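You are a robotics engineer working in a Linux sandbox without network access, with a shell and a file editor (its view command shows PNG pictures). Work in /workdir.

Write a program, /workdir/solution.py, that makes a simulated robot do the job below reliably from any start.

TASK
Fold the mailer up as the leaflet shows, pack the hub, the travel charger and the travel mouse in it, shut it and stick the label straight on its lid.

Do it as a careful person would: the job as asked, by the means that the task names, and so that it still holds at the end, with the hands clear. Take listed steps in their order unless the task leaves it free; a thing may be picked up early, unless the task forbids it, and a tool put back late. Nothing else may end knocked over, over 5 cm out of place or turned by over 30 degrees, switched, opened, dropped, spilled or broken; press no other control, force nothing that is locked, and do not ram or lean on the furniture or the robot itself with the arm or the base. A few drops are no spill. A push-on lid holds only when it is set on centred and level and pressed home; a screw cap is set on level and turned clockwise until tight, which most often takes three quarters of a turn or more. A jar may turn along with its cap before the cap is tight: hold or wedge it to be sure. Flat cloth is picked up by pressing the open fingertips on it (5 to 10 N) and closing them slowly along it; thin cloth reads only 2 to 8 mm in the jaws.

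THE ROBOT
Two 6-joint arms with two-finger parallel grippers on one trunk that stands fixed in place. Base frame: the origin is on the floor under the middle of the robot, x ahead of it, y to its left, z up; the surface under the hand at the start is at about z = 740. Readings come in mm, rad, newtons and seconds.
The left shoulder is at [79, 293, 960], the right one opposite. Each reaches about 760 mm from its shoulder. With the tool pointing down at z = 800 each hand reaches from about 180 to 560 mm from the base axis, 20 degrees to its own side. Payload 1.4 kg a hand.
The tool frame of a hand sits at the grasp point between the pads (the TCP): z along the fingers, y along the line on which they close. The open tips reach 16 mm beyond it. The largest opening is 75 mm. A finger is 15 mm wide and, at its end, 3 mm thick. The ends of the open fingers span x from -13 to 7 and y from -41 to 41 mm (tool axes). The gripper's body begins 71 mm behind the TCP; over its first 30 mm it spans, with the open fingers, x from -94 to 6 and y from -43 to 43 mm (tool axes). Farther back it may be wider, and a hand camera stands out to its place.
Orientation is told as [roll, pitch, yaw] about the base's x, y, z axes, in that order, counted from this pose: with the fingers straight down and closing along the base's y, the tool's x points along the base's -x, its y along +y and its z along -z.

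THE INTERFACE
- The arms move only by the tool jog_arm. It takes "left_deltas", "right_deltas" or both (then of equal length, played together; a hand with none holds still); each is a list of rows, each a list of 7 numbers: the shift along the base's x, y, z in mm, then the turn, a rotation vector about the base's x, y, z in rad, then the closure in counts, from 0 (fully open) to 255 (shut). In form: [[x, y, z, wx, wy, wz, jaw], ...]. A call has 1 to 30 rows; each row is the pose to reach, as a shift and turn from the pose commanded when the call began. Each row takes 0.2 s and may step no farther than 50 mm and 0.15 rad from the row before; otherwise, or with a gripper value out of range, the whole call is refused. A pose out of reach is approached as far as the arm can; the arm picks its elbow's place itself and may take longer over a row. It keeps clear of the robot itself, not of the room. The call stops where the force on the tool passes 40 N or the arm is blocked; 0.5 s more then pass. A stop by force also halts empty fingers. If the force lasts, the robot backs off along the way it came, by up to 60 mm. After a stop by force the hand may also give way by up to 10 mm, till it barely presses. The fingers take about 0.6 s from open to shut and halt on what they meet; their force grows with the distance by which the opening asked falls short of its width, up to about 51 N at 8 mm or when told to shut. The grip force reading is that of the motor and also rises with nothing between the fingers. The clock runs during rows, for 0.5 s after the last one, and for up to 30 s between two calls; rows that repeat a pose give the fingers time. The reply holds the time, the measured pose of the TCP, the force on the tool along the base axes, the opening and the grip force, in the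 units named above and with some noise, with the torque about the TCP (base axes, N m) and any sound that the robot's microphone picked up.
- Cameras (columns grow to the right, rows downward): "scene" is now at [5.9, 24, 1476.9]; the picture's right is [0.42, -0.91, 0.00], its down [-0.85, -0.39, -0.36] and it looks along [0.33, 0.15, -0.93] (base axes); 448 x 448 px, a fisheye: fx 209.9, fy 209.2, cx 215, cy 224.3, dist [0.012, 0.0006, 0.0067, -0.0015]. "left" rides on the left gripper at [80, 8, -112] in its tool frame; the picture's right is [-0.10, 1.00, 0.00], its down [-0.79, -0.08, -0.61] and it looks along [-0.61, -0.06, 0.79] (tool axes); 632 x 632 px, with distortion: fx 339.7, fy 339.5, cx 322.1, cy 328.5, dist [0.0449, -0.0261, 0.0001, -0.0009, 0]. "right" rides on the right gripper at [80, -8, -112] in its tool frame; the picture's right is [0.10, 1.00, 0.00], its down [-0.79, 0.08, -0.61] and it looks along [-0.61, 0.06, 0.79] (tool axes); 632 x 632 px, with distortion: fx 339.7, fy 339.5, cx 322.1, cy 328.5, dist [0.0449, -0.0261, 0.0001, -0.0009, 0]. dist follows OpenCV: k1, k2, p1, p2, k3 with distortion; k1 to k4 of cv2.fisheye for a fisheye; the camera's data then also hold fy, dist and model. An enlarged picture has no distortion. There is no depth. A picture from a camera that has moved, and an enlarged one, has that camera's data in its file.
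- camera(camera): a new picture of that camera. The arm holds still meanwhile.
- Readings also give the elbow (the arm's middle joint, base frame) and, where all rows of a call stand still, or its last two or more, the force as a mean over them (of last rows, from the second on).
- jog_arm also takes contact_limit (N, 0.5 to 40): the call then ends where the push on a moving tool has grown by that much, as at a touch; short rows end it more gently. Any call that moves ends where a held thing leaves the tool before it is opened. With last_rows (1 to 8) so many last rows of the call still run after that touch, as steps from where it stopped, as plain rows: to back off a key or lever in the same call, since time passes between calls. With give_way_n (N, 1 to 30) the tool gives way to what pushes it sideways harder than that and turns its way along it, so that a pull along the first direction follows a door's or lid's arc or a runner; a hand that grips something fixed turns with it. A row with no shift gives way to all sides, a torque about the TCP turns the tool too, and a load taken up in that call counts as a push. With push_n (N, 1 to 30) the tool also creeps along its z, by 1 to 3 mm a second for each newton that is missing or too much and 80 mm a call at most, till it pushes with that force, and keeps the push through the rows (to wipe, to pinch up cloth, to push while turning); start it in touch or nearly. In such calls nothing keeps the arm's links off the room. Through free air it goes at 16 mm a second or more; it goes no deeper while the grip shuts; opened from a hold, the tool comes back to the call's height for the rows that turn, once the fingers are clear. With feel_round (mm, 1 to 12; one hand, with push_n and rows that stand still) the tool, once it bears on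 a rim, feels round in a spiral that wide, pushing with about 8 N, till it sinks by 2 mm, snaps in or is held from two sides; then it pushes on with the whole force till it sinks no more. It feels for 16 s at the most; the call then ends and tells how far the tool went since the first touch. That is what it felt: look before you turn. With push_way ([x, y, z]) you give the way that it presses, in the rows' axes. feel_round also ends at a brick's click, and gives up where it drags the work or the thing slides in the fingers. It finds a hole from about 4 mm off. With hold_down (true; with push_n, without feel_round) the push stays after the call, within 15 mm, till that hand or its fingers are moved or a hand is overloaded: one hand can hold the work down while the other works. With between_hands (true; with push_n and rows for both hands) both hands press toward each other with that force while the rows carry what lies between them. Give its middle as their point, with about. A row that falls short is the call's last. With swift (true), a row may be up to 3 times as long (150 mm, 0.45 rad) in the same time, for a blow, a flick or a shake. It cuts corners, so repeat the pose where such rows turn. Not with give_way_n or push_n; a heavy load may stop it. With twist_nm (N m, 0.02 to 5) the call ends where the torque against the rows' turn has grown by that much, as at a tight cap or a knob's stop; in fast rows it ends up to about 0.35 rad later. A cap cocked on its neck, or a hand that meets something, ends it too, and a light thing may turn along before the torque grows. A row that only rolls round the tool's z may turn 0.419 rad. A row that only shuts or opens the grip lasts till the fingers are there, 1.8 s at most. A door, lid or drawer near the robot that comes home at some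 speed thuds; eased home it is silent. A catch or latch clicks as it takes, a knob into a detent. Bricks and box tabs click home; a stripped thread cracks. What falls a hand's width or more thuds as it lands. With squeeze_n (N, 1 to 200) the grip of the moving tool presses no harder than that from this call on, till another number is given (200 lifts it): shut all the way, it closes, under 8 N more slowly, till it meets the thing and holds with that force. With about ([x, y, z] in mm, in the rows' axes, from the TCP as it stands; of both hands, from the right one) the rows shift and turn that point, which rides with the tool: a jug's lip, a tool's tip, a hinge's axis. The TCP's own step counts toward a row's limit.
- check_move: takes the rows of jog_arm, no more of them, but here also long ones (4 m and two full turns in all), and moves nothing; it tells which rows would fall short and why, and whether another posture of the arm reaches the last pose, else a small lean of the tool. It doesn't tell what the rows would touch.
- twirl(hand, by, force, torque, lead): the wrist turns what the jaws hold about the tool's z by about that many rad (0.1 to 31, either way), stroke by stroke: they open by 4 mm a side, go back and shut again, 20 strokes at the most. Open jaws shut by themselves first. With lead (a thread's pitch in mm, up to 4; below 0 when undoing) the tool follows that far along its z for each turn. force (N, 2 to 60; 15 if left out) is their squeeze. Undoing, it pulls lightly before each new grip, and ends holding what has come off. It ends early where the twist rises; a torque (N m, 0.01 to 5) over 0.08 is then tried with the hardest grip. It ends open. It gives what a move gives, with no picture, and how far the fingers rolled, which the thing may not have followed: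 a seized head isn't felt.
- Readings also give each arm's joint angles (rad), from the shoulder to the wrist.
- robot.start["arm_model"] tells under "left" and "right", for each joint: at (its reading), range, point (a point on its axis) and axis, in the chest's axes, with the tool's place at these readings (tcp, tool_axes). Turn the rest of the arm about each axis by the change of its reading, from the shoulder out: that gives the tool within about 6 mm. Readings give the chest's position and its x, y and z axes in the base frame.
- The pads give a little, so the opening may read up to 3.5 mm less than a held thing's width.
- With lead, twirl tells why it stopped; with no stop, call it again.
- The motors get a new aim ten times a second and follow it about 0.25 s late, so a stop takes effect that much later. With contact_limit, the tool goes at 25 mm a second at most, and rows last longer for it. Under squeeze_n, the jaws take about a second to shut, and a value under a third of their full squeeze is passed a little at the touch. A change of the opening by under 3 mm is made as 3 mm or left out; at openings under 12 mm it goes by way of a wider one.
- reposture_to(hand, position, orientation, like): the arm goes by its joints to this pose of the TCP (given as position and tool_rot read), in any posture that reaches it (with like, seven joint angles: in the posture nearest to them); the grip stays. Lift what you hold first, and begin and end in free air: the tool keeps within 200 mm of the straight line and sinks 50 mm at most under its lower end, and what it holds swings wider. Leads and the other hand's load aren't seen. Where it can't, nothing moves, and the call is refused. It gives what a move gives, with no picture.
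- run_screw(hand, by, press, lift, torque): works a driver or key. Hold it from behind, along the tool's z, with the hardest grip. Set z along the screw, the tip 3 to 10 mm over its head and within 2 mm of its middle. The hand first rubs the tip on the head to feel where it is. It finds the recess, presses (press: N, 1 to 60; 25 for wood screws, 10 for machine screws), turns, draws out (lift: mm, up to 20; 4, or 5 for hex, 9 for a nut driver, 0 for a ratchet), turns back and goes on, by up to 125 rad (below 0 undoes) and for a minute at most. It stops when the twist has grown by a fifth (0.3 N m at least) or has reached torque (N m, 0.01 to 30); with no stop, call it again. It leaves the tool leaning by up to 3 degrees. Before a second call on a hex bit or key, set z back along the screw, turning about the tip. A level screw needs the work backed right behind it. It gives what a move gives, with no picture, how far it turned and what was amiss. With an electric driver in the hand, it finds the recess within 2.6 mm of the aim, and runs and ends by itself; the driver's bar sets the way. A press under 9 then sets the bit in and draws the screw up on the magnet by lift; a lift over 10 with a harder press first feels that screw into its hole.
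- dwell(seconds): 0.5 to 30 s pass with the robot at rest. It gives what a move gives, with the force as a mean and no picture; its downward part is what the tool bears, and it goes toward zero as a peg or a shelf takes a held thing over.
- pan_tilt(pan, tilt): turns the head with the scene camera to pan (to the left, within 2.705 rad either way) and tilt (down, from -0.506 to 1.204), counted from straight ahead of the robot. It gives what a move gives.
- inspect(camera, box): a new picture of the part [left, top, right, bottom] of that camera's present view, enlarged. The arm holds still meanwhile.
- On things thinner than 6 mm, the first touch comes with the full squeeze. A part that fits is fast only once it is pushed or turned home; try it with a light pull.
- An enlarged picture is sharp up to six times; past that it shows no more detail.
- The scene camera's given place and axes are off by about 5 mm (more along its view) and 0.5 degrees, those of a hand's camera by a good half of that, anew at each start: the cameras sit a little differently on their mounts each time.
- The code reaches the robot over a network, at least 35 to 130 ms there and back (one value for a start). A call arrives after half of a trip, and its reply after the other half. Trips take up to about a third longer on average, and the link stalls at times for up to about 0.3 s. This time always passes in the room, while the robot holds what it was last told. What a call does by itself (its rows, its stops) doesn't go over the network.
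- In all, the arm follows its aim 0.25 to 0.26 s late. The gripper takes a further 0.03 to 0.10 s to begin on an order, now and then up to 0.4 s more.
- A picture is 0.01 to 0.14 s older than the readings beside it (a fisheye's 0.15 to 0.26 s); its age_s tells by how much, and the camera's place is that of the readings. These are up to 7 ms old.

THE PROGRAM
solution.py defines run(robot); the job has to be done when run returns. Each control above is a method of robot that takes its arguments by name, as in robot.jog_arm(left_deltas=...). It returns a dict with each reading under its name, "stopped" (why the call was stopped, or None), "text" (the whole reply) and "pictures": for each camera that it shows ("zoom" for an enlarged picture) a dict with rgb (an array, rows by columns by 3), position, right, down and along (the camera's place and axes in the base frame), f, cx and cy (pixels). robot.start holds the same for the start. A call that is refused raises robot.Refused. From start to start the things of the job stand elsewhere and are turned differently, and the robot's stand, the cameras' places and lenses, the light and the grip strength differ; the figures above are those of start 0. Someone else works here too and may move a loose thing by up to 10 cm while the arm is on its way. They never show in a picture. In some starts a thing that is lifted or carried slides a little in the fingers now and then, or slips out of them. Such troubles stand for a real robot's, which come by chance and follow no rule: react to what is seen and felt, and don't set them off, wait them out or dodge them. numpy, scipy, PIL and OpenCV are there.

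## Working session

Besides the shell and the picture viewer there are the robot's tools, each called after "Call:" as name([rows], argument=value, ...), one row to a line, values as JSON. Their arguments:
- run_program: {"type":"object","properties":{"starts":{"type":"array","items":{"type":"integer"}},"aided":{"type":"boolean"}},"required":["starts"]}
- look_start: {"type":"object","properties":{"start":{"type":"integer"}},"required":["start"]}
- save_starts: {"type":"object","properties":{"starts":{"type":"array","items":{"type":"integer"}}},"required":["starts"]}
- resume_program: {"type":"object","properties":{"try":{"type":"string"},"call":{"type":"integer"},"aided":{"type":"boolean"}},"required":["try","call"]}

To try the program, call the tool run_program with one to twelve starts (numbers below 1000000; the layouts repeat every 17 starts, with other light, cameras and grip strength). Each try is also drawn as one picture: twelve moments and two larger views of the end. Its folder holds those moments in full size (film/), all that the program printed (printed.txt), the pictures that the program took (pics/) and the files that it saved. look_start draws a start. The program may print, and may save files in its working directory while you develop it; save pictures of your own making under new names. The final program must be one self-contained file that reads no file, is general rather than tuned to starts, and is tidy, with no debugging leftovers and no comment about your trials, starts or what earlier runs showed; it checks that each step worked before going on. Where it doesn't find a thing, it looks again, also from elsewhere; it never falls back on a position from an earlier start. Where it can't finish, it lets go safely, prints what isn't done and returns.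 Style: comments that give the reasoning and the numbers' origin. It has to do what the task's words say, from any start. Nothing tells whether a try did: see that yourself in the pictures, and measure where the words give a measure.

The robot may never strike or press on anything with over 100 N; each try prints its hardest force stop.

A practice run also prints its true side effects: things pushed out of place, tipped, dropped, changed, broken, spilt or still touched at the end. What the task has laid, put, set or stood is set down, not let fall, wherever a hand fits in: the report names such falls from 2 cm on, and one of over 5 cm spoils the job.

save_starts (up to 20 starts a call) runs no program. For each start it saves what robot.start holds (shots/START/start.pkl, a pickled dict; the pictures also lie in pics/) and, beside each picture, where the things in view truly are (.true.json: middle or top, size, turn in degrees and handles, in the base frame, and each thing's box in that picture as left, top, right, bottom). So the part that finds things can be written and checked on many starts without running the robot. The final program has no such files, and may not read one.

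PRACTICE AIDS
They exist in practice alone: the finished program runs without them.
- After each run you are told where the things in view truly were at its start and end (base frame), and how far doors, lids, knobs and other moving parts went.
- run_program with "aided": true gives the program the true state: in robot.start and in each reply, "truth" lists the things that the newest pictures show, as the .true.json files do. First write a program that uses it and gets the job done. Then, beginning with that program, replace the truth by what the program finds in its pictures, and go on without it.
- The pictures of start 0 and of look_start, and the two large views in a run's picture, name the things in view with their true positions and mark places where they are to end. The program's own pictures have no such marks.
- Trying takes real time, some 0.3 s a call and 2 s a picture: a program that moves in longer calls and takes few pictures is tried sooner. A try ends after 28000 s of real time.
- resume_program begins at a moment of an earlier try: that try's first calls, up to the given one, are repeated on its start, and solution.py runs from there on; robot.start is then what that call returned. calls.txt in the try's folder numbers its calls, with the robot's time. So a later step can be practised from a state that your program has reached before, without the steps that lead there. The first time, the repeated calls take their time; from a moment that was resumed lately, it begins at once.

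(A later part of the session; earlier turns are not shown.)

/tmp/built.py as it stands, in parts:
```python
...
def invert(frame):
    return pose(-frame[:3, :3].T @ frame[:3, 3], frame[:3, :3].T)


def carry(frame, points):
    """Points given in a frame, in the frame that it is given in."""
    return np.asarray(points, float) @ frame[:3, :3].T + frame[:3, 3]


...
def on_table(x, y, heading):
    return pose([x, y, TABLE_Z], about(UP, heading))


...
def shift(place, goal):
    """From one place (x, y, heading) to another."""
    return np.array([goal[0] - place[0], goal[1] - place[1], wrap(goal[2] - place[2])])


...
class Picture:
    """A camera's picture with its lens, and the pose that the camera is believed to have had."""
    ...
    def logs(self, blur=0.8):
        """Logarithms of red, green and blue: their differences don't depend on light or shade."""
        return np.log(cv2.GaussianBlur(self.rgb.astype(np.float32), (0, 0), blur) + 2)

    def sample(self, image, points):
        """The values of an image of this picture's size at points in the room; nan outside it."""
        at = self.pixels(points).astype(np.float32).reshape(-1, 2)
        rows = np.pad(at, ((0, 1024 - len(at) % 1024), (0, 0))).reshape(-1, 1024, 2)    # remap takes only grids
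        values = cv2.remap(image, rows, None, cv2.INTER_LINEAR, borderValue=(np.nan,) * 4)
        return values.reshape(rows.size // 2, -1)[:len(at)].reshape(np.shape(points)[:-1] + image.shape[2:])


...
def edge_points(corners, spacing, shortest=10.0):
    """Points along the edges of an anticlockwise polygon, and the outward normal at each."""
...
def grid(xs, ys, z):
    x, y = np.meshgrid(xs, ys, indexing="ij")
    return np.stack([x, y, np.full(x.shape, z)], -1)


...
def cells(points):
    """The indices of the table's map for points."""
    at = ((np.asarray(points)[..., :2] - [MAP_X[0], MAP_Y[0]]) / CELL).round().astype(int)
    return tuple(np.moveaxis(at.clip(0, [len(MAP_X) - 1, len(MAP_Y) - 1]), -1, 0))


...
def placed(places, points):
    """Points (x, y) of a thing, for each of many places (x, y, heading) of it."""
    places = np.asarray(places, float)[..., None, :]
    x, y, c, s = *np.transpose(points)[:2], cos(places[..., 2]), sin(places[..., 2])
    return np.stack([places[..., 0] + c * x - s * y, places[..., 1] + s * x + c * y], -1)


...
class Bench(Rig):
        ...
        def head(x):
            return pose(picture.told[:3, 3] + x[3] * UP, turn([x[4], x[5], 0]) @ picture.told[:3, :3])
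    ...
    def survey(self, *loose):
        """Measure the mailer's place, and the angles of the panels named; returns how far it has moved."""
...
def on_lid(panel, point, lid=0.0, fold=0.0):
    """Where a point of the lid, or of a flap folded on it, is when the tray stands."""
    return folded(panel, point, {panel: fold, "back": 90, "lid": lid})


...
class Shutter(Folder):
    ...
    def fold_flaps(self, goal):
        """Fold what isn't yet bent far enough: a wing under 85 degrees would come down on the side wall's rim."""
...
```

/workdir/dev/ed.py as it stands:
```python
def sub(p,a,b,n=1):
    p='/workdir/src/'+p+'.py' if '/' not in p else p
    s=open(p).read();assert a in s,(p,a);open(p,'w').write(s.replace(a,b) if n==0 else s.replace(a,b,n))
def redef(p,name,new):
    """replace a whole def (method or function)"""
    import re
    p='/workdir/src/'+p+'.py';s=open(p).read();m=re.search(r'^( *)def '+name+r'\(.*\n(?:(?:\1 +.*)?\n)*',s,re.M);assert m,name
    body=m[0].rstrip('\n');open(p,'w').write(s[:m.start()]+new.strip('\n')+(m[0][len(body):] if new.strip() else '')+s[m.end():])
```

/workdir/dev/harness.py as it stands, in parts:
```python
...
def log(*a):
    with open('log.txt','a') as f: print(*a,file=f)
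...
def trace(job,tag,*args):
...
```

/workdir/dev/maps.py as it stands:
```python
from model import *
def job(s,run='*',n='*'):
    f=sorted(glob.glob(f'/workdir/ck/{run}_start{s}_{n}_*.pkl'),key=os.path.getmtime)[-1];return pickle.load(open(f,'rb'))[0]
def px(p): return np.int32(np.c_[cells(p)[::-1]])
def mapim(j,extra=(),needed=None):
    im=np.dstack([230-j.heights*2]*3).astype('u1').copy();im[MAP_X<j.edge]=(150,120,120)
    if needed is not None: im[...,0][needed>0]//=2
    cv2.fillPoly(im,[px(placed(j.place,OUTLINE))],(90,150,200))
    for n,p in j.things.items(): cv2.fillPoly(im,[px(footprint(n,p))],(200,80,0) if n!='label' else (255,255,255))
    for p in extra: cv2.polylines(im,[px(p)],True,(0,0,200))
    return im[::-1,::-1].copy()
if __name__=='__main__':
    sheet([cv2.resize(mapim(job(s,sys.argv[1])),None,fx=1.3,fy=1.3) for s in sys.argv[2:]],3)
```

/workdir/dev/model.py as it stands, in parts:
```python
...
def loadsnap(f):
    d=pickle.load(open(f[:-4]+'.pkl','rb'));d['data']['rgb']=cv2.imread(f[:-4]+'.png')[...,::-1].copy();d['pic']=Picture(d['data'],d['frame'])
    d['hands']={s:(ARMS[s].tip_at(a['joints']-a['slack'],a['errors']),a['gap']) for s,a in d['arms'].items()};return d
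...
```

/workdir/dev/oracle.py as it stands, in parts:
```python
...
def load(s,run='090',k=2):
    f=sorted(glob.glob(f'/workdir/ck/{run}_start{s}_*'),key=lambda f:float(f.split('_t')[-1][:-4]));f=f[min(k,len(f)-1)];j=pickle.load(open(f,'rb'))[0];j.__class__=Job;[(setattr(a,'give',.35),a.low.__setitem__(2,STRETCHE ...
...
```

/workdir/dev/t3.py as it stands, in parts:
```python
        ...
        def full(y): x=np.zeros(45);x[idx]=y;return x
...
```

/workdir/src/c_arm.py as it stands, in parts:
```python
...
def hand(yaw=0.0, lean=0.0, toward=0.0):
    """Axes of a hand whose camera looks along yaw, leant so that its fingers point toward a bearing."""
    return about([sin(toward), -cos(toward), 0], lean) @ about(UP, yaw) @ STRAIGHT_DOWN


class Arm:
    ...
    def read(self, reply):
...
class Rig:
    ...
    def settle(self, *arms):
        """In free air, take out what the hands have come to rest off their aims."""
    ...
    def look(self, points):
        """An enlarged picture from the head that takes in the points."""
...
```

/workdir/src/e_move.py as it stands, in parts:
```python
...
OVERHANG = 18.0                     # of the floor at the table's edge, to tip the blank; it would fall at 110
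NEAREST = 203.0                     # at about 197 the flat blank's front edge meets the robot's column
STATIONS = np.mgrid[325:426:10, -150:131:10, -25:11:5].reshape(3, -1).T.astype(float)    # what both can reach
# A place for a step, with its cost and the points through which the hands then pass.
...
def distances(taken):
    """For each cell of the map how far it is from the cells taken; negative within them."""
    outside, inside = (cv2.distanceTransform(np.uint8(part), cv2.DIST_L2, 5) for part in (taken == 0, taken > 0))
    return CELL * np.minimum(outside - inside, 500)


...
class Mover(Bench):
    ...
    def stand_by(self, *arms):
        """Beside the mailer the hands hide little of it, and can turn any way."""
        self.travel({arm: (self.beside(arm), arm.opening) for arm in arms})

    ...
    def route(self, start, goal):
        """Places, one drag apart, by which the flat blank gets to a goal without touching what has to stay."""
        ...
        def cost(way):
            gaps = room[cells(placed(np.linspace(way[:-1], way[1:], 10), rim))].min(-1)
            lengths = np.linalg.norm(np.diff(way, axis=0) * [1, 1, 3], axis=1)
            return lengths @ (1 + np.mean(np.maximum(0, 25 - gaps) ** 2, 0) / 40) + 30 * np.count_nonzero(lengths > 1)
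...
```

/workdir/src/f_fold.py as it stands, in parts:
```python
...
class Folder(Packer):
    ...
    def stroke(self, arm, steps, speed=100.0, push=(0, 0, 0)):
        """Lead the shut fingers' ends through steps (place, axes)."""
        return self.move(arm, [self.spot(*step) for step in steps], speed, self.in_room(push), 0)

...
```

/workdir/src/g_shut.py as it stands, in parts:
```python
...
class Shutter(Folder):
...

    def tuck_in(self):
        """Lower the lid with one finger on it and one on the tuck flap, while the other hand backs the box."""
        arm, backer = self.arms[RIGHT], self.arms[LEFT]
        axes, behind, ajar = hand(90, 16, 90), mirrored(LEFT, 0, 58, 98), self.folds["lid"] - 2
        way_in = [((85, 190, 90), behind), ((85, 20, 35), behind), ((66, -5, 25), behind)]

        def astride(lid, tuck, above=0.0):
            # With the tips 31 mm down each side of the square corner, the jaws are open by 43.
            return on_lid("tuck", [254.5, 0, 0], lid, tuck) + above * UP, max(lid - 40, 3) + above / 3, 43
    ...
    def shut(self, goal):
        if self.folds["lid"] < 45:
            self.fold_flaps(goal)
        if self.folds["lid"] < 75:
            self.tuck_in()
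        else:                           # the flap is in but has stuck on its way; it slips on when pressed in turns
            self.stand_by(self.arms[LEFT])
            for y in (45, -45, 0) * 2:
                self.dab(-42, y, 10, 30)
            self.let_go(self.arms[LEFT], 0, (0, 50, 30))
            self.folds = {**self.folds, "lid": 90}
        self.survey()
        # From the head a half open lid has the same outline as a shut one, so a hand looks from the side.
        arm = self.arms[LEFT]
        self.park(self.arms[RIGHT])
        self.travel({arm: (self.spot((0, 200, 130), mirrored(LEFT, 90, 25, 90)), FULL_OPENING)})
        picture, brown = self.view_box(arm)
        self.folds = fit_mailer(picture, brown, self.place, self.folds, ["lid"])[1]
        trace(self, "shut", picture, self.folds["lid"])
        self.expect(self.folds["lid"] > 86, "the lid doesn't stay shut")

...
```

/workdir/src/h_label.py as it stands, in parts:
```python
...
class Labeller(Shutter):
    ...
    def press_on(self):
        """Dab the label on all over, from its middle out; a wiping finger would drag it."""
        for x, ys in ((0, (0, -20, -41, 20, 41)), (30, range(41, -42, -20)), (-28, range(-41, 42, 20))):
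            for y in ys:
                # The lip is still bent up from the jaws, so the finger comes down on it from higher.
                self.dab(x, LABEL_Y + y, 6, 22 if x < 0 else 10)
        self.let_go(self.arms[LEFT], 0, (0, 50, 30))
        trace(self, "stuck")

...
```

```bash
cd /workdir; cat src/d_sight.py | sed -n 1,189p; cat dev/t75.py dev/model.py | head -60
```

```text
# ---------------------------------------------------------------- the things on the table

# Length, width, heights of the rim that faces the camera and of the far one, and how square the
# outline is (2 would be an ellipse); then light and the two tints over those of the table.
LOOKS = {
    "hub": (105, 34, 2, 17, 50, (-0.03, -0.08, -0.03)),
    "travel charger": (64, 44, 2, 19, 50, (0.35, -0.04, -0.02)),
    "travel mouse": (95, 55, 10, 10, 2.5, (-0.70, -0.48, -0.18)),
    "label": (91, 102, 75, 75, 50, (0.44, -0.04, -0.02))}
FEEDER = rectangle(-46, 98, -60, 60)        # with the label on it, from the label's middle
GOODS = ("hub", "travel charger", "travel mouse")
GOODS_HEIGHT = 23.0
LOW, TALL = 45.0, 82.0              # heights allowed for a small thing that has to stay, and for a large one
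SURE, LIKELY = 0.35, 0.22           # a thing in plain view has a likeness of 0.4 to 0.7
HAND_LENIENCE = 1.6                 # a hand shades what its camera sees, so colours vary this much more


def footprint(name, place, margin=0.0):
    x, y = np.array(LOOKS[name][:2]) / 2 + margin
    return placed(place, rectangle(-x, x, -y, y))


def colours(picture, blur=0.8):
    logs = picture.logs(blur)
    return np.dstack([logs[..., 1], tints(logs)])


def disc(radius):
    return cv2.getStructuringElement(cv2.MORPH_ELLIPSE, (2 * int(radius / CELL) + 1,) * 2)


def cells(points):
    """The indices of the table's map for points."""
    at = ((np.asarray(points)[..., :2] - [MAP_X[0], MAP_Y[0]]) / CELL).round().astype(int)
    return tuple(np.moveaxis(at.clip(0, [len(MAP_X) - 1, len(MAP_Y) - 1]), -1, 0))


def patch(corners):
    """The cells of the map within a polygon."""
    return cv2.fillPoly(np.zeros((len(MAP_X), len(MAP_Y)), np.uint8), [np.int32(np.c_[cells(corners)[::-1]])], 1)


def placed(places, points):
    """Points (x, y) of a thing, for each of many places (x, y, heading) of it."""
    places = np.asarray(places, float)[..., None, :]
    x, y, c, s = *np.transpose(points)[:2], cos(places[..., 2]), sin(places[..., 2])
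    return np.stack([places[..., 0] + c * x - s * y, places[..., 1] + s * x + c * y], -1)


def likeness(picture, image, look, spread, places, probe):
    """From 0 to 1 for each place: has it the thing's colour, with a step within probe mm of all four sides?"""
    length, width, low, high, power, colour = look

    def at(points, z):
        flat = placed(places, points)
        return np.nan_to_num(picture.sample(image, np.dstack([flat, TABLE_Z + z + 0 * flat[..., 0]])), nan=9)
    t = np.linspace(-0.8, 0.8, 8)
    bulge = (1 - abs(t) ** power) ** (1 / power)
    rim = np.r_[np.c_[bulge, t], np.c_[-bulge, t], np.c_[t, bulge], np.c_[t, -bulge]] * [length / 2, width / 2]
    out = np.repeat([(1, 0), (-1, 0), (0, 1), (0, -1)], 8, 0)
    facing = np.sum((picture.frame[:2, 3] - placed(places, rim)) * placed(places * [0, 0, 1], out), -1) > 0
    outmost, sides = np.where(facing, low, high), 0
    for z, share in ((outmost, 0.6), (high, 0.4)):
        step = (at(rim + probe * out, z) - at(rim - probe * out, z)).clip(-1, 1)
        step /= np.linalg.norm(step, axis=-1, keepdims=True) + (0.3 if low > 50 else 0.12)
        # Along a true side the steps are alike, so they are averaged with their signs.
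        sides += share * np.linalg.norm(step.reshape(-1, 8, 4, 3).mean(2), axis=-1)
    inside = at(np.r_[0.35 * rim[::4], 0.75 * rim[1::3]], high)
    off = np.sum(((inside - colour) / spread) ** 2, -1)
    near, far = at(rim + 10 * out, outmost), at(rim + 16 * out, outmost)
    # Behind the label lies the black top of its feeder; round the goods the ground is plain.
    setting = far[:, :8, 0] < -0.5 if low > 50 else np.linalg.norm(near - far, axis=-1) < 0.2
    return sides.prod(1) ** 0.125 * np.exp(-off ** 2).mean(1) * setting.mean(1)


def find_thing(picture, ground, look, spots, lenience=1.0):
    """The best likeness of a thing at or near the spots (x, y) in a picture, and its place."""
    image = (colours(picture) - ground).astype(np.float32)
    spread = lenience * ([0.3, 0.15, 0.07] + np.abs(look[5]) / 4)
    # Only spots of its colour are tried, and only those with an edge in every direction.
    rough = cv2.morphologyEx(image[..., 0], cv2.MORPH_GRADIENT, np.ones((5, 5)))
    tops = np.c_[spots, np.full(len(spots), TABLE_Z + look[3])][:, None]
    tops = tops[np.all(abs(picture.sample(cv2.blur(image, (9, 9)), tops)[:, 0] - look[5]) < spread, -1)]
    rays = np.arange(12, look[0] * 0.75, 2)[:, None] * [[[cos(a), sin(a), 0]] for a in range(0, 360, 60)]
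    edged = picture.sample(rough, tops[:, None] + rays).max(-1) > 0.05
    spots = tops[edged.sum(1) >= 5, 0, :2]
    best = (0.0, None)
    if not len(spots):
        return best
    places = np.array([np.c_[spots, np.full(len(spots), heading)] for heading in range(-90, 90, 9)])
    scores = np.concatenate([likeness(picture, image, look, spread, row, 4.0) for row in places])
    around = np.mgrid[-2:3, -2:3, -2:3].reshape(3, -1).T
    for place in places.reshape(-1, 3)[np.argsort(-scores)[:4]]:
        for step, probe in ((2.5, 2.5), (1.0, 1.5), (0.4, 1.2)):
            scores = likeness(picture, image, look, spread, place + step * around, probe)
            place = place + step * around[scores.argmax()]
        if scores.max() > best[0]:
            best = (scores.max(), place)
    return best


def map_table(pictures, blank):
    """The colour of the table, and the cells in which it is bare all the way to the blank."""
    points = grid(MAP_X, MAP_Y, TABLE_Z)
    layers = np.full(points.shape[:2] + (4,), np.nan, np.float32)
    for picture in pictures:
        image = colours(picture, 1.5)
        rough = cv2.morphologyEx(image[..., 0], cv2.MORPH_GRADIENT, np.ones((5, 5)))
        seen = picture.sample(np.dstack([image, rough]), points)
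        layers = np.where(np.isnan(seen[..., :1]), layers, seen)
    ring = cv2.dilate(blank, disc(40)) > cv2.dilate(blank, disc(12))
    ground = np.nanmedian(layers[ring, :3], 0)
    plain = (layers[..., 3] < 0.09) & np.all(abs(layers[..., :3] - ground) < [0.6, 0.14, 0.07], -1)
    _, parts = cv2.connectedComponents(cv2.morphologyEx(np.uint8(plain), cv2.MORPH_OPEN, disc(8)), connectivity=4)
    bare = np.isin(parts, parts[ring]) & (parts > 0)
    return ground, bare.astype(np.uint8)


def find_edge(picture):
    """The x of the table's front edge from a hand's camera over it: the floor beyond is darker."""
    xs, y = np.arange(130, picture.frame[0, 3] + 10), picture.frame[1, 3]
    blue = picture.sample(picture.logs(), grid(xs, np.arange(y - 200, y + 200, 2.0), TABLE_Z))[..., 2]
    rise = np.nan_to_num(blue[2:] - blue[:-2]).clip(-0.4, 0.4).mean(1)
    return xs[rise.argmax() + 1] if rise.max() > 0.06 else None


# ---------------------------------------------------------------- the mailer as it is folded

def arm_balls(arm):
    """Balls (middle, radius) that cover an arm with its hand."""
    joints, tip = arm.chain(arm.joints)[1], arm.tip
    balls = [(middle, 50) for i in (1, 2, 3) for middle in np.linspace(joints[i], joints[i + 1], 6)]
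    return balls + [(carry(tip, ball[:3]), ball[3]) for ball in [
        (-44, 0, -190, 45), (-44, 0, -140, 45), (-44, 0, -90, 55), (87, 0, -139, 25), (40, 0, -135, 15)]]


def table_colour(picture, corners):
    """The table's colour in a picture, from along a polygon that lies mostly on it."""
    around = np.concatenate(np.linspace(corners, np.roll(corners, 1, 0), 8))
    seen = picture.sample(colours(picture), np.c_[around, np.full(len(around), TABLE_Z)])
    seen = seen[seen[:, 0] > np.nanpercentile(seen[:, 0], 80) - 0.4]        # without the dark fingers
    return np.r_[np.median(seen[:, 0]), np.percentile(seen[:, 1:], 30, axis=0)]


def brownness(picture, ground, edge=None, arms=()):
    """1 where a picture shows card, -1 where it doesn't, and 0 where an arm or a dark finger may hide some."""
    image = colours(picture, 0.6) - ground
    share = image[..., 1:] @ CARD_TINT / (CARD_TINT @ CARD_TINT)
    # Card seen at a grazing angle keeps only 0.4 of its tint, so an edge lies at half of what is near.
    half = np.clip(cv2.blur(cv2.dilate(share, np.ones((7, 7))), (5, 5)) / 2, 0.2, 0.5)
    brown = np.where(share > 2.5, -1, np.clip(2 * share / half - 2, -1, 1))     # beyond 2.5 it is orange
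    hidden = cv2.dilate(((image[..., 0] < -0.75) & (share < 0.1)).astype(np.uint8), np.ones((5, 5)))
    for middle, radius in (ball for arm in arms for ball in arm_balls(arm)):
        depth = carry(invert(picture.frame), middle)[2]
        cv2.circle(hidden, picture.pixels(middle).astype(int).tolist(), int(picture.data["f"] * radius / depth), 1, -1)
    if edge:
        # The room's floor beyond the table's edge is brownish too, and the robot's plate hides all up to x = 190.
        beyond = np.c_[rectangle(50, max(edge + 3, 190), -600, 600), [TABLE_Z] * 4]
        cv2.fillConvexPoly(hidden, np.int32(picture.pixels(beyond)), 1)
    return np.where(hidden, 0, brown).astype(np.float32)


def silhouette(picture, place, folds):
    frames = panel_frames(on_table(*place), folds)
    shape = np.zeros(picture.rgb.shape[:2], np.uint8)
    for name, (_, _, _, corners) in PANELS.items():
        slab = np.c_[np.r_[corners, corners], np.repeat([0, CARD], len(corners))]
        hull = cv2.convexHull(np.int32(16 * picture.pixels(carry(frames[name], slab))))
        cv2.fillConvexPoly(shape, hull, 1, shift=4)
    return shape


def fit_mailer(picture, brown, place, folds, loose):
    """The place, and the angles of the loose panels, with which the mailer's silhouette covers the brown.

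    Also returns the share of it that does."""
    def state(x):
        turned = {name: folds.get(name, 0) + by for name, by in zip(loose, x[3:])}
        return place + x[:3] * [1, 1, 0.4], {**folds, **turned}

    def score(x):
        # A panel whose angle doesn't show keeps the one expected.
        return brown[silhouette(picture, *state(x)) > 0].sum() - 2 * abs(x[3:]).sum()
    ways = np.eye(3 + len(loose))
    x = climb(score, np.r_[ways, -np.diff(ways[3:], axis=0)])       # next panels may turn against each other
    covered = brown[silhouette(picture, *state(x)) > 0]
    return *state(x), np.sum(covered > 0) / max(np.sum(covered != 0), 0.3 * len(covered), 1)
import sys;sys.path.insert(0,'/workdir/dev')
from harness import *
r=sys.argv[1];n0=int(sys.argv[2])
for f in sorted(glob.glob(f'runs/{r}/snaps/*survey.pkl')):
    n=int(os.path.basename(f)[:4])
    if n<n0: continue
    T={t['name']:t for t in pickle.load(open(f,'rb'))['truth']};b=T['mailer'];B=invert(on_table(*b['centre'][:2],b['yaw']+90))
    print(n,b['centre'],b['yaw']+90,*[f"{g[-5:]} {carry(B,T[g]['centre']).round()} t{T[g]['tilt']}" for g in GOODS if g in T and abs(carry(B,T[g]['centre'])[1])<100])
"""design-time geometry: hand shape, clearances, drawings"""
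import sys;sys.path.insert(0,'/workdir/dev')
from harness import *
from scipy.spatial import ConvexHull,cKDTree
import functools
def boxv(x0,x1,y0,y1,z0,z1): return np.array([[x,y,z] for x in(x0,x1) for y in(y0,y1) for z in(z0,z1)],float)
def cyl(c,r,z0,z1): return np.array([[c[0]+r*cos(a),c[1]+r*sin(a),z] for a in range(0,360,30) for z in(z0,z1)])
SECT=[(0,-5,3),(-26,-30,9.5),(-47,-52,19),(-66,-93,24),(-82,-93,24)]
def finger(s):
    return [np.array([[x,s*y,z] for z,x0,t in (a,b) for x in(x0,6) for y in(0,t)],float) for a,b in zip(SECT,SECT[1:])]
def body(side):
    return {'rail':boxv(-82,-3,-43,43,-102,-82),'motor':cyl((-44,0),30,-165,-100),'plug':boxv(-92,-70,-12,12,-135,-108),'cam':boxv(72,102,8*side-12,8*side+12,-154,-124),
            'stalk':np.r_[boxv(-20,-19,-4,4,-135,-125),boxv(75,76,8*side-4,8*side+4,-144,-134)],'j6':cyl((-44,0),34,-235,-165)}
def surf(v,d):
    h=ConvexHull(v);o=[v]
    for t in h.simplices:
        a,b,c=v[t];n=int(max(np.linalg.norm(b-a),np.linalg.norm(c-a),np.linalg.norm(c-b))/d)+1
        i,k=np.mgrid[:n+1,:n+1];m=i+k<=n;o.append(a+np.outer(i[m],b-a)/n+np.outer(k[m],c-a)/n)
    p=np.vstack(o);return p[np.unique((p/(d*.7)).round(),axis=0,return_index=True)[1]]
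FP={s:np.vstack([surf(v,d) for v,d in zip(finger(s),(1.5,2.5,3,4))]) for s in(1,-1)}
BP={s:{k:surf(v,5) for k,v in body(s).items()} for s in(1,-1)}
def pieces(side,P,gap):
    return [carry(P,v+[0,s*gap/2,0]) for s in(1,-1) for v in finger(s)]+[carry(P,v) for v in body(side).values()]
def clouds(side,P,gap):
    return {**{'f+' if s>0 else 'f-':carry(P,FP[s]+[0,s*gap/2,0]) for s in(1,-1)},**{k:carry(P,v) for k,v in BP[side].items()}}
def pname(n): return n if isinstance(n,str) else ('L' if n[1]>0 else 'R')+n[0].replace('front ','F').replace('back ','B')
def pdist(F,name,pts):
    c=PANELS[name][3];q=carry(invert(F),pts);e=unit(np.roll(c,-1,0)-c);n=np.c_[e[:,1],-e[:,0]]
    d2=(q[:,:2]@n.T-(c*n).sum(1)).max(1);dz=abs(q[:,2]-CARD/2)-CARD/2
    return np.where((d2>0)&(dz>0),np.hypot(d2,dz),np.maximum(d2,dz)),q,d2,dz
START=pickle.load(open('/workdir/shots/1/start.pkl','rb'));ARMS={s:Arm(START,s) for s in SIDES}
def clear(box,folds,hands,edge=None,lim=6):
    """hands {side:(P,gap)} -> text of near things"""
    fr=panel_frames(box,folds);o=[];C={s:clouds(s,*h) for s,h in hands.items()}
    for s,cl in C.items():
        t='L' if s>0 else 'R';q=ARMS[s].posture(hands[s][0])
        if q is None:o.append(t+':NOREACH')
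        else:
            m=np.minimum(q-ARMS[s].low,ARMS[s].high-q)
            if m.min()<.15:o.append(f'{t}:j{m.argmin()+1} {m.min():.2f}')
        for k,p in cl.items():
            for n,F in fr.items():
                d,qq,d2,dz=pdist(F,n,p)
                if d.min()<lim:
                    i=d.argmin()
                    if d[i]<-1.2: o.append(f'{t}{k}/{pname(n)} CUT{-d2[d<0].min():.0f}')
                    else:o.append(f'{t}{k}/{pname(n)} {d[i]:.0f}')
            d=p[:,2]-TABLE_Z if edge is None else np.maximum(p[:,2]-TABLE_Z,edge-p[:,0])
            if d.min()<lim:o.append(f'{t}{k}/table {d.min():.0f}')
            d=np.maximum(p[:,0]-158,np.maximum(p[:,2]-855,790-p[:,2]))
            if d.min()<20:o.append(f'{t}{k}/PLATE {d.min():.0f}')
    if len(C)==2:
```

```bash
cd /workdir; sed -n '/def survey/,$p' src/e_bench.py; grep -A14 "^--- 11" runs/107_start122/log.txt | cut -c1-150 | head -30; ls runs/107_start122/snaps | grep png | tail -22 | tr '\n' ' '
```

```text
    def survey(self, *loose):
        """Measure the mailer's place, and the angles of the panels named; returns how far it has moved."""
        before, folds = self.place, self.folds
        for margin in (40, 160, 40, 40):
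            frames = panel_frames(self.box, folds)
            corners = np.vstack([carry(frames[name], np.pad(PANELS[name][3], ((0, 0), (0, 1)))) for name in PANELS])
            picture = self.look(np.r_[corners + [margin, margin, 0], corners - [margin, margin, 0]])
            brown = brownness(picture, self.ground, self.edge, self.arms.values())
            last, (self.place, self.folds, covered) = self.place, fit_mailer(picture, brown, self.place, folds, loose)
            trace(self, "survey", picture, loose, covered)
            # The label covers a third of what is seen of the shut box.
            if margin < 100 and covered > 0.55 and np.linalg.norm(shift(last, self.place) * [1, 1, 3]) < 25:
                return np.linalg.norm(shift(before, self.place) * [1, 1, 2])
        raise Stuck("the mailer isn't to be seen as it should be")
--- 11 shutting the lid [569] t=931.0
[572] above: box 364,27,741 h5 B=89 LBe=90 Li=98 Lo=90 Lt=81 Lw=91 RBe=90 Ri=98 lid=-9 tuck=65
[573] led: box 364,27,741 h5 B=91 F=90 LBe=90 Li=98 Lt=81 Lw=91 RBe=90 Rw=90 lid=47 tuck=94 | r off [-0.7 -1.  -2. ] F [0 2 4] g42.2 | l off [ 0.1 -0.
[575] led: box 366,27,741 h6 B=91 F=90 LBe=90 Li=98 Lw=91 RFe=90 Rt=81 Rw=90 lid=72 tuck=107 | r off [ 0.7 -0.7 -1. ] F [-2  0  2] g42.2 | l off [-1.6
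[576] rolled: box 366,27,741 h6 B=91 F=90 LBe=90 Li=98 Lw=91 RFe=90 Rt=81 Rw=90 lid=75 tuck=101 | r off [-0.3 -0.  -2. ] F [-1 -2  3] g42.2 | l off [-
[577] rolled: box 366,27,741 h6 B=91 F=90 LBe=90 Li=98 Lw=91 RFe=90 Rt=81 Rw=90 lid=80 tuck=98 | r off [ 2.1  0.1 -0.5] F [-4 -3 10] g42.2 | l off [-1
[578] rolled: box 366,27,741 h6 B=90 F=90 LBe=90 Li=98 Lw=91 RFe=90 Rt=81 Rw=90 lid=81 tuck=97 | r off [ 4.2 -2.2  4.3] F [-3 -2 27] g41.8 | l off [-1
[579] home: box 366,27,741 h6 B=90 F=90 LBe=90 Li=98 Lw=91 RFe=90 Rt=81 Rw=90 lid=81 tuck=97 | l off [-1.1 -0.7  0.7] F [1 0 1] g0.0 | r off [ 4.5 -2.
[585] free: box 366,27,741 h6 F~90 LFe=90 Li=98 Lo=90 Lt=81 Lw=91 RFe=90 Ro=90 Rt=81 Rw=90
[586] survey [361.5  29.5   5.8] err[ 1.4  0.  -0.6] 0.98 | box 366,27,741 h6 F~90 LFe=90 Li=98 Lo=90 Lt=81 Lw=91 RFe=90 Ro=90 Rt=81 Rw=90
[590] shut 82.50: box 366,27,741 h6 B=90 F~90 LBe=90 LFe=90 Li=98 Lo=90 Lt=81 Lw=91 lid=81 tuck=97
[593] trouble the lid doesn't stay shut: box 366,27,741 h6 B=90 F~90 LBe=90 LFe=90 Li=98 Lo=90 Lt=81 Lw=91 lid=81 tuck=97 | l off [ 0.2 -1.  -0.5] F [
[599] survey [361.5  29.5   5.8] err[ 1.4  0.  -0.6] 0.98 lid:82 | box 366,27,741 h6 B~90 F~90 LBe=90 LFe=90 Li=98 Lo=90 Lt=81 Lw=91 RFe=90 Rt=81
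   # 601 stopped in row 16 (left hand): the force on the tool passed its limit at 43 N (the readings are from after the stop); the commanded pose is n
   # 604 stopped in row 3 (left hand): the force on the tool passed its limit at 47 N (the readings are from after the stop); the commanded pose is no
0497_survey.png 0502_sight.png 0509_survey.png 0520_survey.png 0527_survey.png 0530_survey.png 0544_survey.png 0550_survey.png 0568_survey.png 0586_survey.png 0590_shut.png 0591_trouble.png 0592_trouble_l.png 0593_trouble_r.png 0599_survey.png 0607_trouble.png 0608_trouble_l.png 0609_trouble_r.png 0615_survey.png 0623_exc.png 0624_exc_l.png 0625_exc_r.png 
```

```bash
cd /workdir/dev; grep -n "def loadsnap" -A10 model.py; cat > t81.py <<'E'
from model import *
import re
tiles=[];rows=[]
for d in sorted(glob.glob('/workdir/runs/10[257]_*'))+sorted(glob.glob('/workdir/runs/098_*')):
    L=open(d+'/log.txt').read();m=re.search(r'--- 11 .*\[(\d+)\]',L)
    if not m: continue
    f=[f for f in sorted(glob.glob(d+'/snaps/*survey.pkl')) if int(os.path.basename(f)[:4])<=int(m[1])][-1]
    S=pickle.load(open(f,'rb'));p=Picture({**S['data'],'rgb':cv2.imread(f[:-3]+'png')[...,::-1]},S['frame'])
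    T={t['name']:t for t in S['truth']};b=T['mailer'];B=invert(on_table(*b['centre'][:2],b['yaw']+90))
    pts=carry(on_table(*S['place']),grid(np.arange(70,-70,-1),np.arange(100,-100,-1),25))
    im=np.nan_to_num(p.sample(p.rgb.astype(np.float32),pts)).astype(np.uint8)[...,::-1].copy()
    g=[carry(B,T[n]['centre']).round() if n in T else np.full(3,np.nan) for n in GOODS]
    cv2.putText(im,f'{d[-12:]} {g[1][0]:.0f} {g[2][0]:.0f}',(2,132),0,.4,(0,0,255),1);tiles.append(im);rows.append((f,g))
pickle.dump(rows,open('t81.pkl','wb'))
tiles+=[0*tiles[0]]*(-len(tiles)%7)
cv2.imwrite('a.png',np.vstack([np.hstack(tiles[i:i+7]) for i in range(0,len(tiles),7)]))
E
python t81.py
```

```text
78:def loadsnap(f):
79-    d=pickle.load(open(f[:-4]+'.pkl','rb'));d['data']['rgb']=cv2.imread(f[:-4]+'.png')[...,::-1].copy();d['pic']=Picture(d['data'],d['frame'])
80-    d['hands']={s:(ARMS[s].tip_at(a['joints']-a['slack'],a['errors']),a['gap']) for s,a in d['arms'].items()};return d
81-def overlay(d,folds={},box=None):
82-    p=d['pic'];im=p.rgb[...,::-1].astype('f4');im=(im*200/np.percentile(im,97)).clip(0,255).astype('u1').copy()
83-    for s,h in d['hands'].items():
84-        for v in pieces(s,*h): cv2.polylines(im,[cv2.convexHull((p.pixels(v)*16).astype(np.int32))],True,(0,255,255),1,cv2.LINE_AA,4)
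85-    for n,F in panel_frames(on_table(*d['place']) if box is None else box,folds).items():
86-        c=PANELS[n][3];cv2.polylines(im,[(p.pixels(carry(F,np.c_[c,0*c[:,0]+CARD]))*16).astype(np.int32)],True,(255,0,0),1,cv2.LINE_AA,4)
87-    return im
```

View /workdir/dev/a.png

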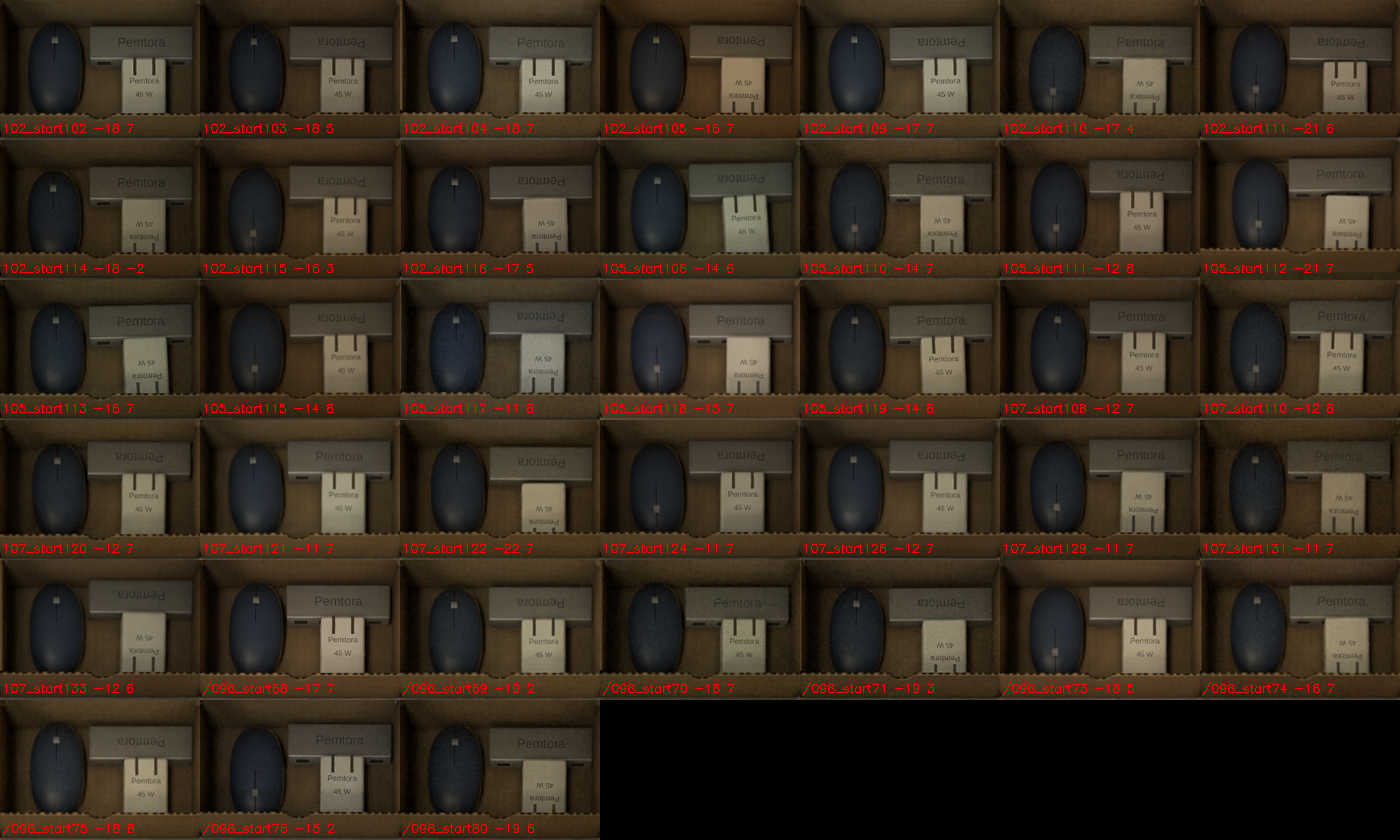

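```bash
cd /workdir/dev; cat > t82.py <<'E'
from model import *
o=[]
for f,g in pickle.load(open('t81.pkl','rb')):
    d=loadsnap(f);p=d['pic'];box=on_table(*d['place'])
    xs=np.arange(-60,36,.5)
    light=np.median(p.sample(p.logs()[...,2],carry(box,grid(xs,np.arange(-58,-27),CARD+22))),1)
    step=light[4:]-light[:-4];a,b=xs[2+step.argmax()],xs[2+step.argmin()]
    o.append((g[1][0],a,b,b-32-g[1][0],step.max(),step.min()))
for r in sorted(o): print(np.array(r))
E
python t82.py | column -c 200
```

```text
bash: column: command not found
Exception ignored on flushing sys.stdout:
BrokenPipeError: [Errno 32] Broken pipe
```

```bash
cd /workdir/dev; python t82.py | tr -s ' ' | paste - - - -
```

```text
[-22. 10.5 7.5 -2.5 1. -1.3]	[-21. -41.5 8.5 -2.5 0.7 -1. ]	[-21. 19. 15.5 4.5 0.8 -1.3]	[-19. -42. 10.5 -2.5 0.9 -0.5]
[-19. -42. 11. -2. 1. -0.5]	[-19. -42. 11.5 -1.5 0.8 -0.5]	[-18. -42.5 12. -2. 0.8 -0.5]	[-18. -42.5 12. -2. 1. -0.5]
[-18. -42. 11.5 -2.5 0.8 -0.6]	[-18. -42. 11.5 -2.5 0.8 -0.5]	[-18. -42. 11.5 -2.5 0.9 -0.5]	[-18. -42. 12. -2. 0.7 -0.5]
[-18. -42. 12. -2. 0.9 -0.6]	[-17. -42.5 12.5 -2.5 0.7 -0.5]	[-17. -42.5 13. -2. 1. -0.5]	[-17. -42. 12. -3. 0.9 -0.5]
[-17. -41. 13. -2. 0.9 -0.5]	[-16. -42.5 12.5 -3.5 0.8 -0.5]	[-16. -42.5 13. -3. 0.9 -0.4]	[-16. -42. 13. -3. 0.8 -0.4]
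[-16. -42. 13. -3. 1. -0.5]	[-15. -42.5 14. -3. 0.7 -0.4]	[-15. -41.5 14.5 -2.5 0.7 -0.5]	[-14. -42.5 14. -4. 0.8 -0.4]
[-14. -42. 15. -3. 0.7 -0.4]	[-14. -41.5 14. -4. 0.8 -0.4]	[-14. -41.5 15.5 -2.5 0.7 -0.5]	[-12. -43.5 17. -3. 0.7 -0.5]
[-12. -42.5 18. -2. 0.9 -0.4]	[-12. -42.5 18. -2. 0.9 -0.4]	[-12. -42. 17. -3. 0.8 -0.3]	[-12. -41.5 18. -2. 0.8 -0.4]
[-12. -41. 19. -1. 0.7 -0.5]	[-11. -42.5 18. -3. 0.7 -0.4]	[-11. -42. 17.5 -3.5 0.8 -0.5]	[-11. -42. 18. -3. 0.7 -0.4]
[-11. -41.5 18.5 -2.5 0.7 -0.6]	[-11. -41.5 19.5 -1.5 0.8 -0.4]		
```

```bash
cd /workdir/dev; cat > p1.py <<'E'
from ed import *
sub('e_move','''NEAREST = 203.0                     # at about 197 the flat blank's front edge meets the robot's column
''','''COLUMN = 84.0                       # the radius of the robot's column, which the overhanging blank may meet
NEAREST = COLUMN + FLOOR_X + WALL + 6       # of the flat blank
''')
sub('e_move','''            gaps = room[cells(placed(np.linspace(way[:-1], way[1:], 10), rim))].min(-1)
''','''            points = placed(np.linspace(way[:-1], way[1:], 10), rim)
            gaps = np.minimum(room[cells(points)], np.linalg.norm(points, axis=-1) - COLUMN).min(-1)
''')
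redef('g_shut','dab','''
    def dab(self, point, force, height):
        """Press once on a point of the lid, coming down from a height over it."""
        steps = [(point + z * UP, PRESSING) for z in (height, 0, 0, height)]
        self.stroke(self.arms[LEFT], steps, 100, np.outer([0, 0, -force, 0], UP))
''')
sub('g_shut','self.dab(-42, y, 10, 30)','self.dab(on_lid("lid", [212, y, 0], self.folds["lid"] + 3), 12, 30)')
sub('h_label','self.dab(x, LABEL_Y + y, 6, 22 if x < 0 else 10)','self.dab((x, LABEL_Y + y, LID_Z), 6, 22 if x < 0 else 10)')
sub('g_shut','''            self.fold_flaps(goal)
        if self.folds["lid"] < 75:''','''            self.fold_flaps(goal)
            self.clear_front()
        if self.folds["lid"] < 75:''')
sub('g_shut','''    def tuck_in(self):''','''    def clear_front(self):
        """Within 6 mm of the front wall the charger would stop the tuck flap; if so, a fingertip drags it back."""
        arm, top = self.arms[RIGHT], CARD + GOODS_HEIGHT
        for _ in range(3):
            # The wall hides that gap from the head. But where it is wide enough, the white top reaches to x = 13.
            points = carry(self.box, grid(np.arange(-30, 14), np.arange(-58, -27), top))
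            picture = self.look(points)
            light = np.percentile(picture.sample(picture.logs()[..., 2], points), 70, axis=1)
            trace(self, "note", "charger", light.min() - np.median(light))
            if light.min() > np.median(light) - 0.22:
                return
            self.stand_by(arm)
            way = [(-25, -160, 60), (-20, -38, 55), (-14, -38, 12), (-14, -38, 2), (4, -38, 2), (0, -38, 12)]
            steps = [((x, y, top + z), hand(0, 28)) for x, y, z in way]
            self.stroke(arm, steps[:3], 120)
            self.settle(arm)
            self.stroke(arm, steps[3:], 30, [(0, 0, -4), (2, 0, -4), (0, 0, 0)])
            trace(self, "pushed", arm)
            self.stroke(arm, steps[1::-1], 120)
            self.stand_by(arm)
            self.survey("lid", "tuck")

    def tuck_in(self):''')
E
python p1.py; grep -n "^WALL\|^FLOOR_X\|^LID_Z\|^CARD" ../src/*.py; cat > t82.py <<'E'
from model import *
o=[]
for f,g in pickle.load(open('t81.pkl','rb')):
    d=loadsnap(f);p=d['pic'];box=on_table(*d['place'])
    light=np.percentile(p.sample(p.logs()[...,2],carry(box,grid(np.arange(-30,14),np.arange(-58,-27),CARD+GOODS_HEIGHT))),70,axis=1)
    o.append((g[1][0],round(float(light.min()-np.median(light)),2)))
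print(*[f'{a:.0f}:{b}' for a,b in sorted(o)]);print(on_lid("lid", [212, 0, 0], 90),on_lid("lid", [212, 0, 0], 85),NEAREST)
E
python t82.py; cat t76.py
```

```text
../src/b_card.py:6:CARD = 2.8                          # thickness; the creases turn about its middle
../src/b_card.py:7:FLOOR_X, FLOOR_Y = 56.5, 103.2      # from the middle to the creases of the walls
../src/b_card.py:8:WALL = 57.0                         # from a wall's crease to its top
../src/b_card.py:14:LID_Z = 57.5                        # height of the shut box
../src/d_blank.py:8:CARD_TINT = np.array([0.52, 0.20])
../src/e_move.py:23:WALLS_SHAPE = np.array(rectangle(-65, 75, -223, 223), float)    # what the mailer covers with two walls up
-22:-1.47 -21:-0.96 -21:-0.32 -19:-0.68 -19:-0.67 -19:-0.67 -18:-0.74 -18:-0.73 -18:-0.72 -18:-0.67 -18:-0.67 -18:-0.66 -18:-0.64 -17:-0.69 -17:-0.57 -17:-0.52 -17:-0.43 -16:-0.55 -16:-0.44 -16:-0.43 -16:-0.41 -15:-0.28 -15:-0.17 -14:-0.33 -14:-0.24 -14:-0.19 -14:-0.17 -12:-0.23 -12:-0.18 -12:-0.17 -12:-0.17 -12:-0.15 -12:-0.15 -11:-0.24 -11:-0.24 -11:-0.21 -11:-0.21 -11:-0.16
[-42.    0.   59.8] [-41.5   0.   68.4] 203.5
from maps import *
import harness
harness.trace=lambda *a:None
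def show(s,run,obs):
    j=pickle.load(open(sorted(glob.glob(f'/workdir/ck/{run}_start{s}_*'),key=lambda f:float(f.split('_t')[-1][:-4]))[1],'rb'))[0];j.__class__=Job
    j.robot=type('R',(),{'check_move':lambda s,**k:{'text':''}})()
    R=j.route(j.place,j.stations.opening);print(np.array(R).tolist() and np.round(R).astype(int).tolist());ims=[]
    obs=[np.array(list(map(float,m.split()))) for m in re.findall(r'dragged \[(.*?)\]',open(f'/workdir/runs/{run}_start{s}/log.txt').read())][:obs]
    for goal,o in zip(R,obs):
        H=FLAT_BLANK
        tracks = placed(np.linspace(j.place, j.place + shift(j.place, goal), 6), H.points)
        tracks += (tracks - tracks.mean(0)) * (0.17 + 2 / (np.linalg.norm(tracks[5] - tracks[0], axis=1)[:, None] + 1))
        way=[];im=mapim(j,[placed(goal,OUTLINE)])
        for arm in j.arms.values():
            way=j.drag_way(arm,tracks.swapaxes(0,1),H,way);P=np.array([w[:2,3] for w in way]);print(arm.name,P[0],P[5],end=' ')
            q=np.array(im.shape[1::-1])-1-px(P);cv2.polylines(im,[np.int32(q)],False,(0,160,0),2)
        print();ims.append(cv2.resize(im,None,fx=1.3,fy=1.3));j.place=o
    return ims
sheet(show(124,'107',3)+show(129,'107',3),3)
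```

```bash
cd /workdir/dev; sed -i 's/np.arange(-58,-27),CARD+GOODS_HEIGHT))),70/np.arange(-62,-23),CARD+GOODS_HEIGHT))),88/' t82.py; python t82.py; cat > t83.py <<'E'
from maps import *
import harness
harness.trace=lambda *a:None
ims=[]
for s,run in [(124,'107'),(107,'107'),(114,'107'),(131,'107'),(110,'107'),(121,'107'),(122,'107'),(133,'107'),(119,'105'),(111,'105'),(117,'105'),(129,'107')]:
    j=pickle.load(open(sorted(glob.glob(f'/workdir/ck/{run}_start{s}_*'),key=lambda f:float(f.split('_t')[-1][:-4]))[1],'rb'))[0];j.__class__=Job
    o=[]
    for c in(-999,84):
        harness.COLUMN=c
        R=j.route(j.place,j.stations.opening);P=[j.place]+R
        g=min(np.linalg.norm(placed(np.linspace(a,a+shift(a,b),10),edge_points(OUTLINE,20)[0]),axis=-1).min() for a,b in zip(P,P[1:]))-84
        r=min(distances(j.heights)[cells(placed(np.linspace(a,a+shift(a,b),10),edge_points(OUTLINE,20)[0]))].min() for a,b in zip(P,P[1:]))
        o+=[len(R),round(g),round(float(r))]
    print(s,j.edge,o,np.round(P).astype(int).tolist())
E
python t83.py
```

```text
-22:-1.39 -21:-0.94 -21:-0.19 -19:-0.67 -19:-0.65 -19:-0.65 -18:-0.69 -18:-0.69 -18:-0.68 -18:-0.67 -18:-0.65 -18:-0.63 -18:-0.61 -17:-0.66 -17:-0.55 -17:-0.52 -17:-0.36 -16:-0.5 -16:-0.41 -16:-0.4 -16:-0.37 -15:-0.24 -15:-0.18 -14:-0.22 -14:-0.2 -14:-0.19 -14:-0.16 -12:-0.18 -12:-0.17 -12:-0.17 -12:-0.16 -12:-0.12 -12:-0.07 -11:-0.21 -11:-0.21 -11:-0.15 -11:-0.15 -11:-0.15
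[-42.    0.   59.8] [-41.5   0.   68.4] 203.5
124 197.0 [6, 27, -4, 6, 27, -4] [[475, 80, -123], [372, 98, -123], [349, 105, -93], [326, 100, -62], [308, 83, -31], [302, 60, 0], [236, -10, 0]]
107 191.0 [6, 22, -4, 6, 22, -4] [[469, 80, -124], [366, 97, -124], [343, 105, -93], [320, 100, -62], [302, 83, -31], [296, 60, 0], [230, -10, 0]]
114 149.0 [2, 6, 20, 2, 6, 20] [[414, -128, -15], [234, 0, 0], [203, 10, 0]]
131 151.0 [2, 6, 44, 2, 6, 44] [[416, -122, -15], [236, -60, 0], [203, -40, 0]]
110 199.0 [3, 20, 34, 3, 20, 34] [[409, -159, 109], [344, -124, 73], [284, -72, 36], [238, -10, 0]]
121 199.0 [3, 40, 34, 3, 40, 34] [[432, 20, -106], [359, 24, -70], [292, 12, -35], [238, -10, 0]]
122 197.0 [1, 38, 52, 1, 38, 52] [[309, -19, 5], [236, -10, 0]]
133 205.0 [1, 46, 20, 1, 46, 20] [[372, -195, -8], [244, -40, 0]]
119 194.0 [4, 30, 30, 4, 30, 30] [[466, 62, 144], [405, 21, 108], [340, -4, 72], [279, -12, 36], [232, -10, 0]]
111 208.0 [2, 49, -4, 2, 49, -4] [[394, -192, -19], [396, -165, -19], [246, -10, 0]]
117 199.0 [4, 38, 23, 4, 38, 23] [[438, -101, -107], [369, -47, -81], [302, -4, -54], [266, -5, -27], [238, -10, 0]]
129 298.0 [4, 85, 92, 4, 85, 92] [[461, -133, 124], [424, -119, 93], [387, -93, 62], [356, -55, 31], [336, -10, 0]]
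```

```bash
cd /workdir/dev; cat > t82.py <<'E'
from model import *
o=[]
for f,g in pickle.load(open('t81.pkl','rb')):
    d=loadsnap(f);p=d['pic'];box=on_table(*d['place'])
    light=np.percentile(p.sample(p.logs()[...,2],carry(box,grid(np.arange(-52,26),np.arange(-62,-23),CARD+GOODS_HEIGHT))),88,axis=1)
    o.append((g[1][0],int(np.sum(light>np.median(light)-.25))))
print(*[f'{a:.0f}:{b}' for a,b in sorted(o)])
E
python t82.py; grep -E "dragged|trouble|tight|#" ../runs/107_start124/log.txt | head -24 | cut -c1-130 | tr -s ' '
```

```text
-22:50 -21:51 -21:54 -19:52 -19:52 -19:54 -18:53 -18:53 -18:53 -18:53 -18:54 -18:54 -18:54 -17:53 -17:53 -17:55 -17:55 -16:54 -16:55 -16:55 -16:56 -15:56 -15:57 -14:56 -14:56 -14:57 -14:57 -12:59 -12:59 -12:59 -12:59 -12:60 -12:60 -11:58 -11:58 -11:59 -11:60 -11:60
[205] dragged [ 368.6 99.1 -123.6] [235.5 -10. 0. ]
[224] dragged [ 323.2 97.1 -110. ] [235.5 -10. 0. ]
[241] dragged [294. 94.5 -97.2] [235.5 -10. 0. ]
[260] dragged [292.2 90.6 -89.7] [235.5 -10. 0. ]
[278] dragged [294.1 93.1 -83.7] [235.5 -10. 0. ]
[297] dragged [293.3 96.9 -81.1] [235.5 -10. 0. ]
[315] dragged [289.7 89.2 -72.6] [235.5 -10. 0. ]
 # 328 left hand out of reach, approached as far as the arm can: row 1 (row 1: the arm would meet the robot's body; short by 5.0
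 # 329 left hand out of reach, approached as far as the arm can: row 1 (row 1: the arm would meet the robot's body; short by 14.
[337] dragged [289.1 95.4 -70.2] [235.5 -10. 0. ]
 # 349 left hand out of reach, approached as far as the arm can: row 1 (row 1: the arm would meet the robot's body; short by 4.0
[357] dragged [290.4 98.6 -65.5] [235.5 -10. 0. ]
[376] dragged [290.9 104.2 -61.1] [235.5 -10. 0. ]
[392] dragged [278.3 83.6 -42.5] [235.5 -10. 0. ]
[407] dragged [255.8 40.8 -22.8] [235.5 -10. 0. ]
[410] trouble the blank doesn't slide to its place: box 260,43,742 h-23 B~0 F~-0 | l off [ 0.5 1.2 -0.9] F [ 0 0 -2] g75.0 | r o
[432] dragged [236.8 -5.4 -1.6] [235.5 -10. 0. ]
[470] dragged [302. 53.5 -8.4] [355. 50. 5.]
[486] dragged [329.2 51.1 1.2] [355. 50. 5.]
[499] dragged [354.5 49.5 4.8] [355. 50. 5.]
 # 566 stopped in row 5 (right hand): the held thing left the tool; the commanded pose is now the measured one
 # 571 heard: click, click
 # 610 heard: click, click
```

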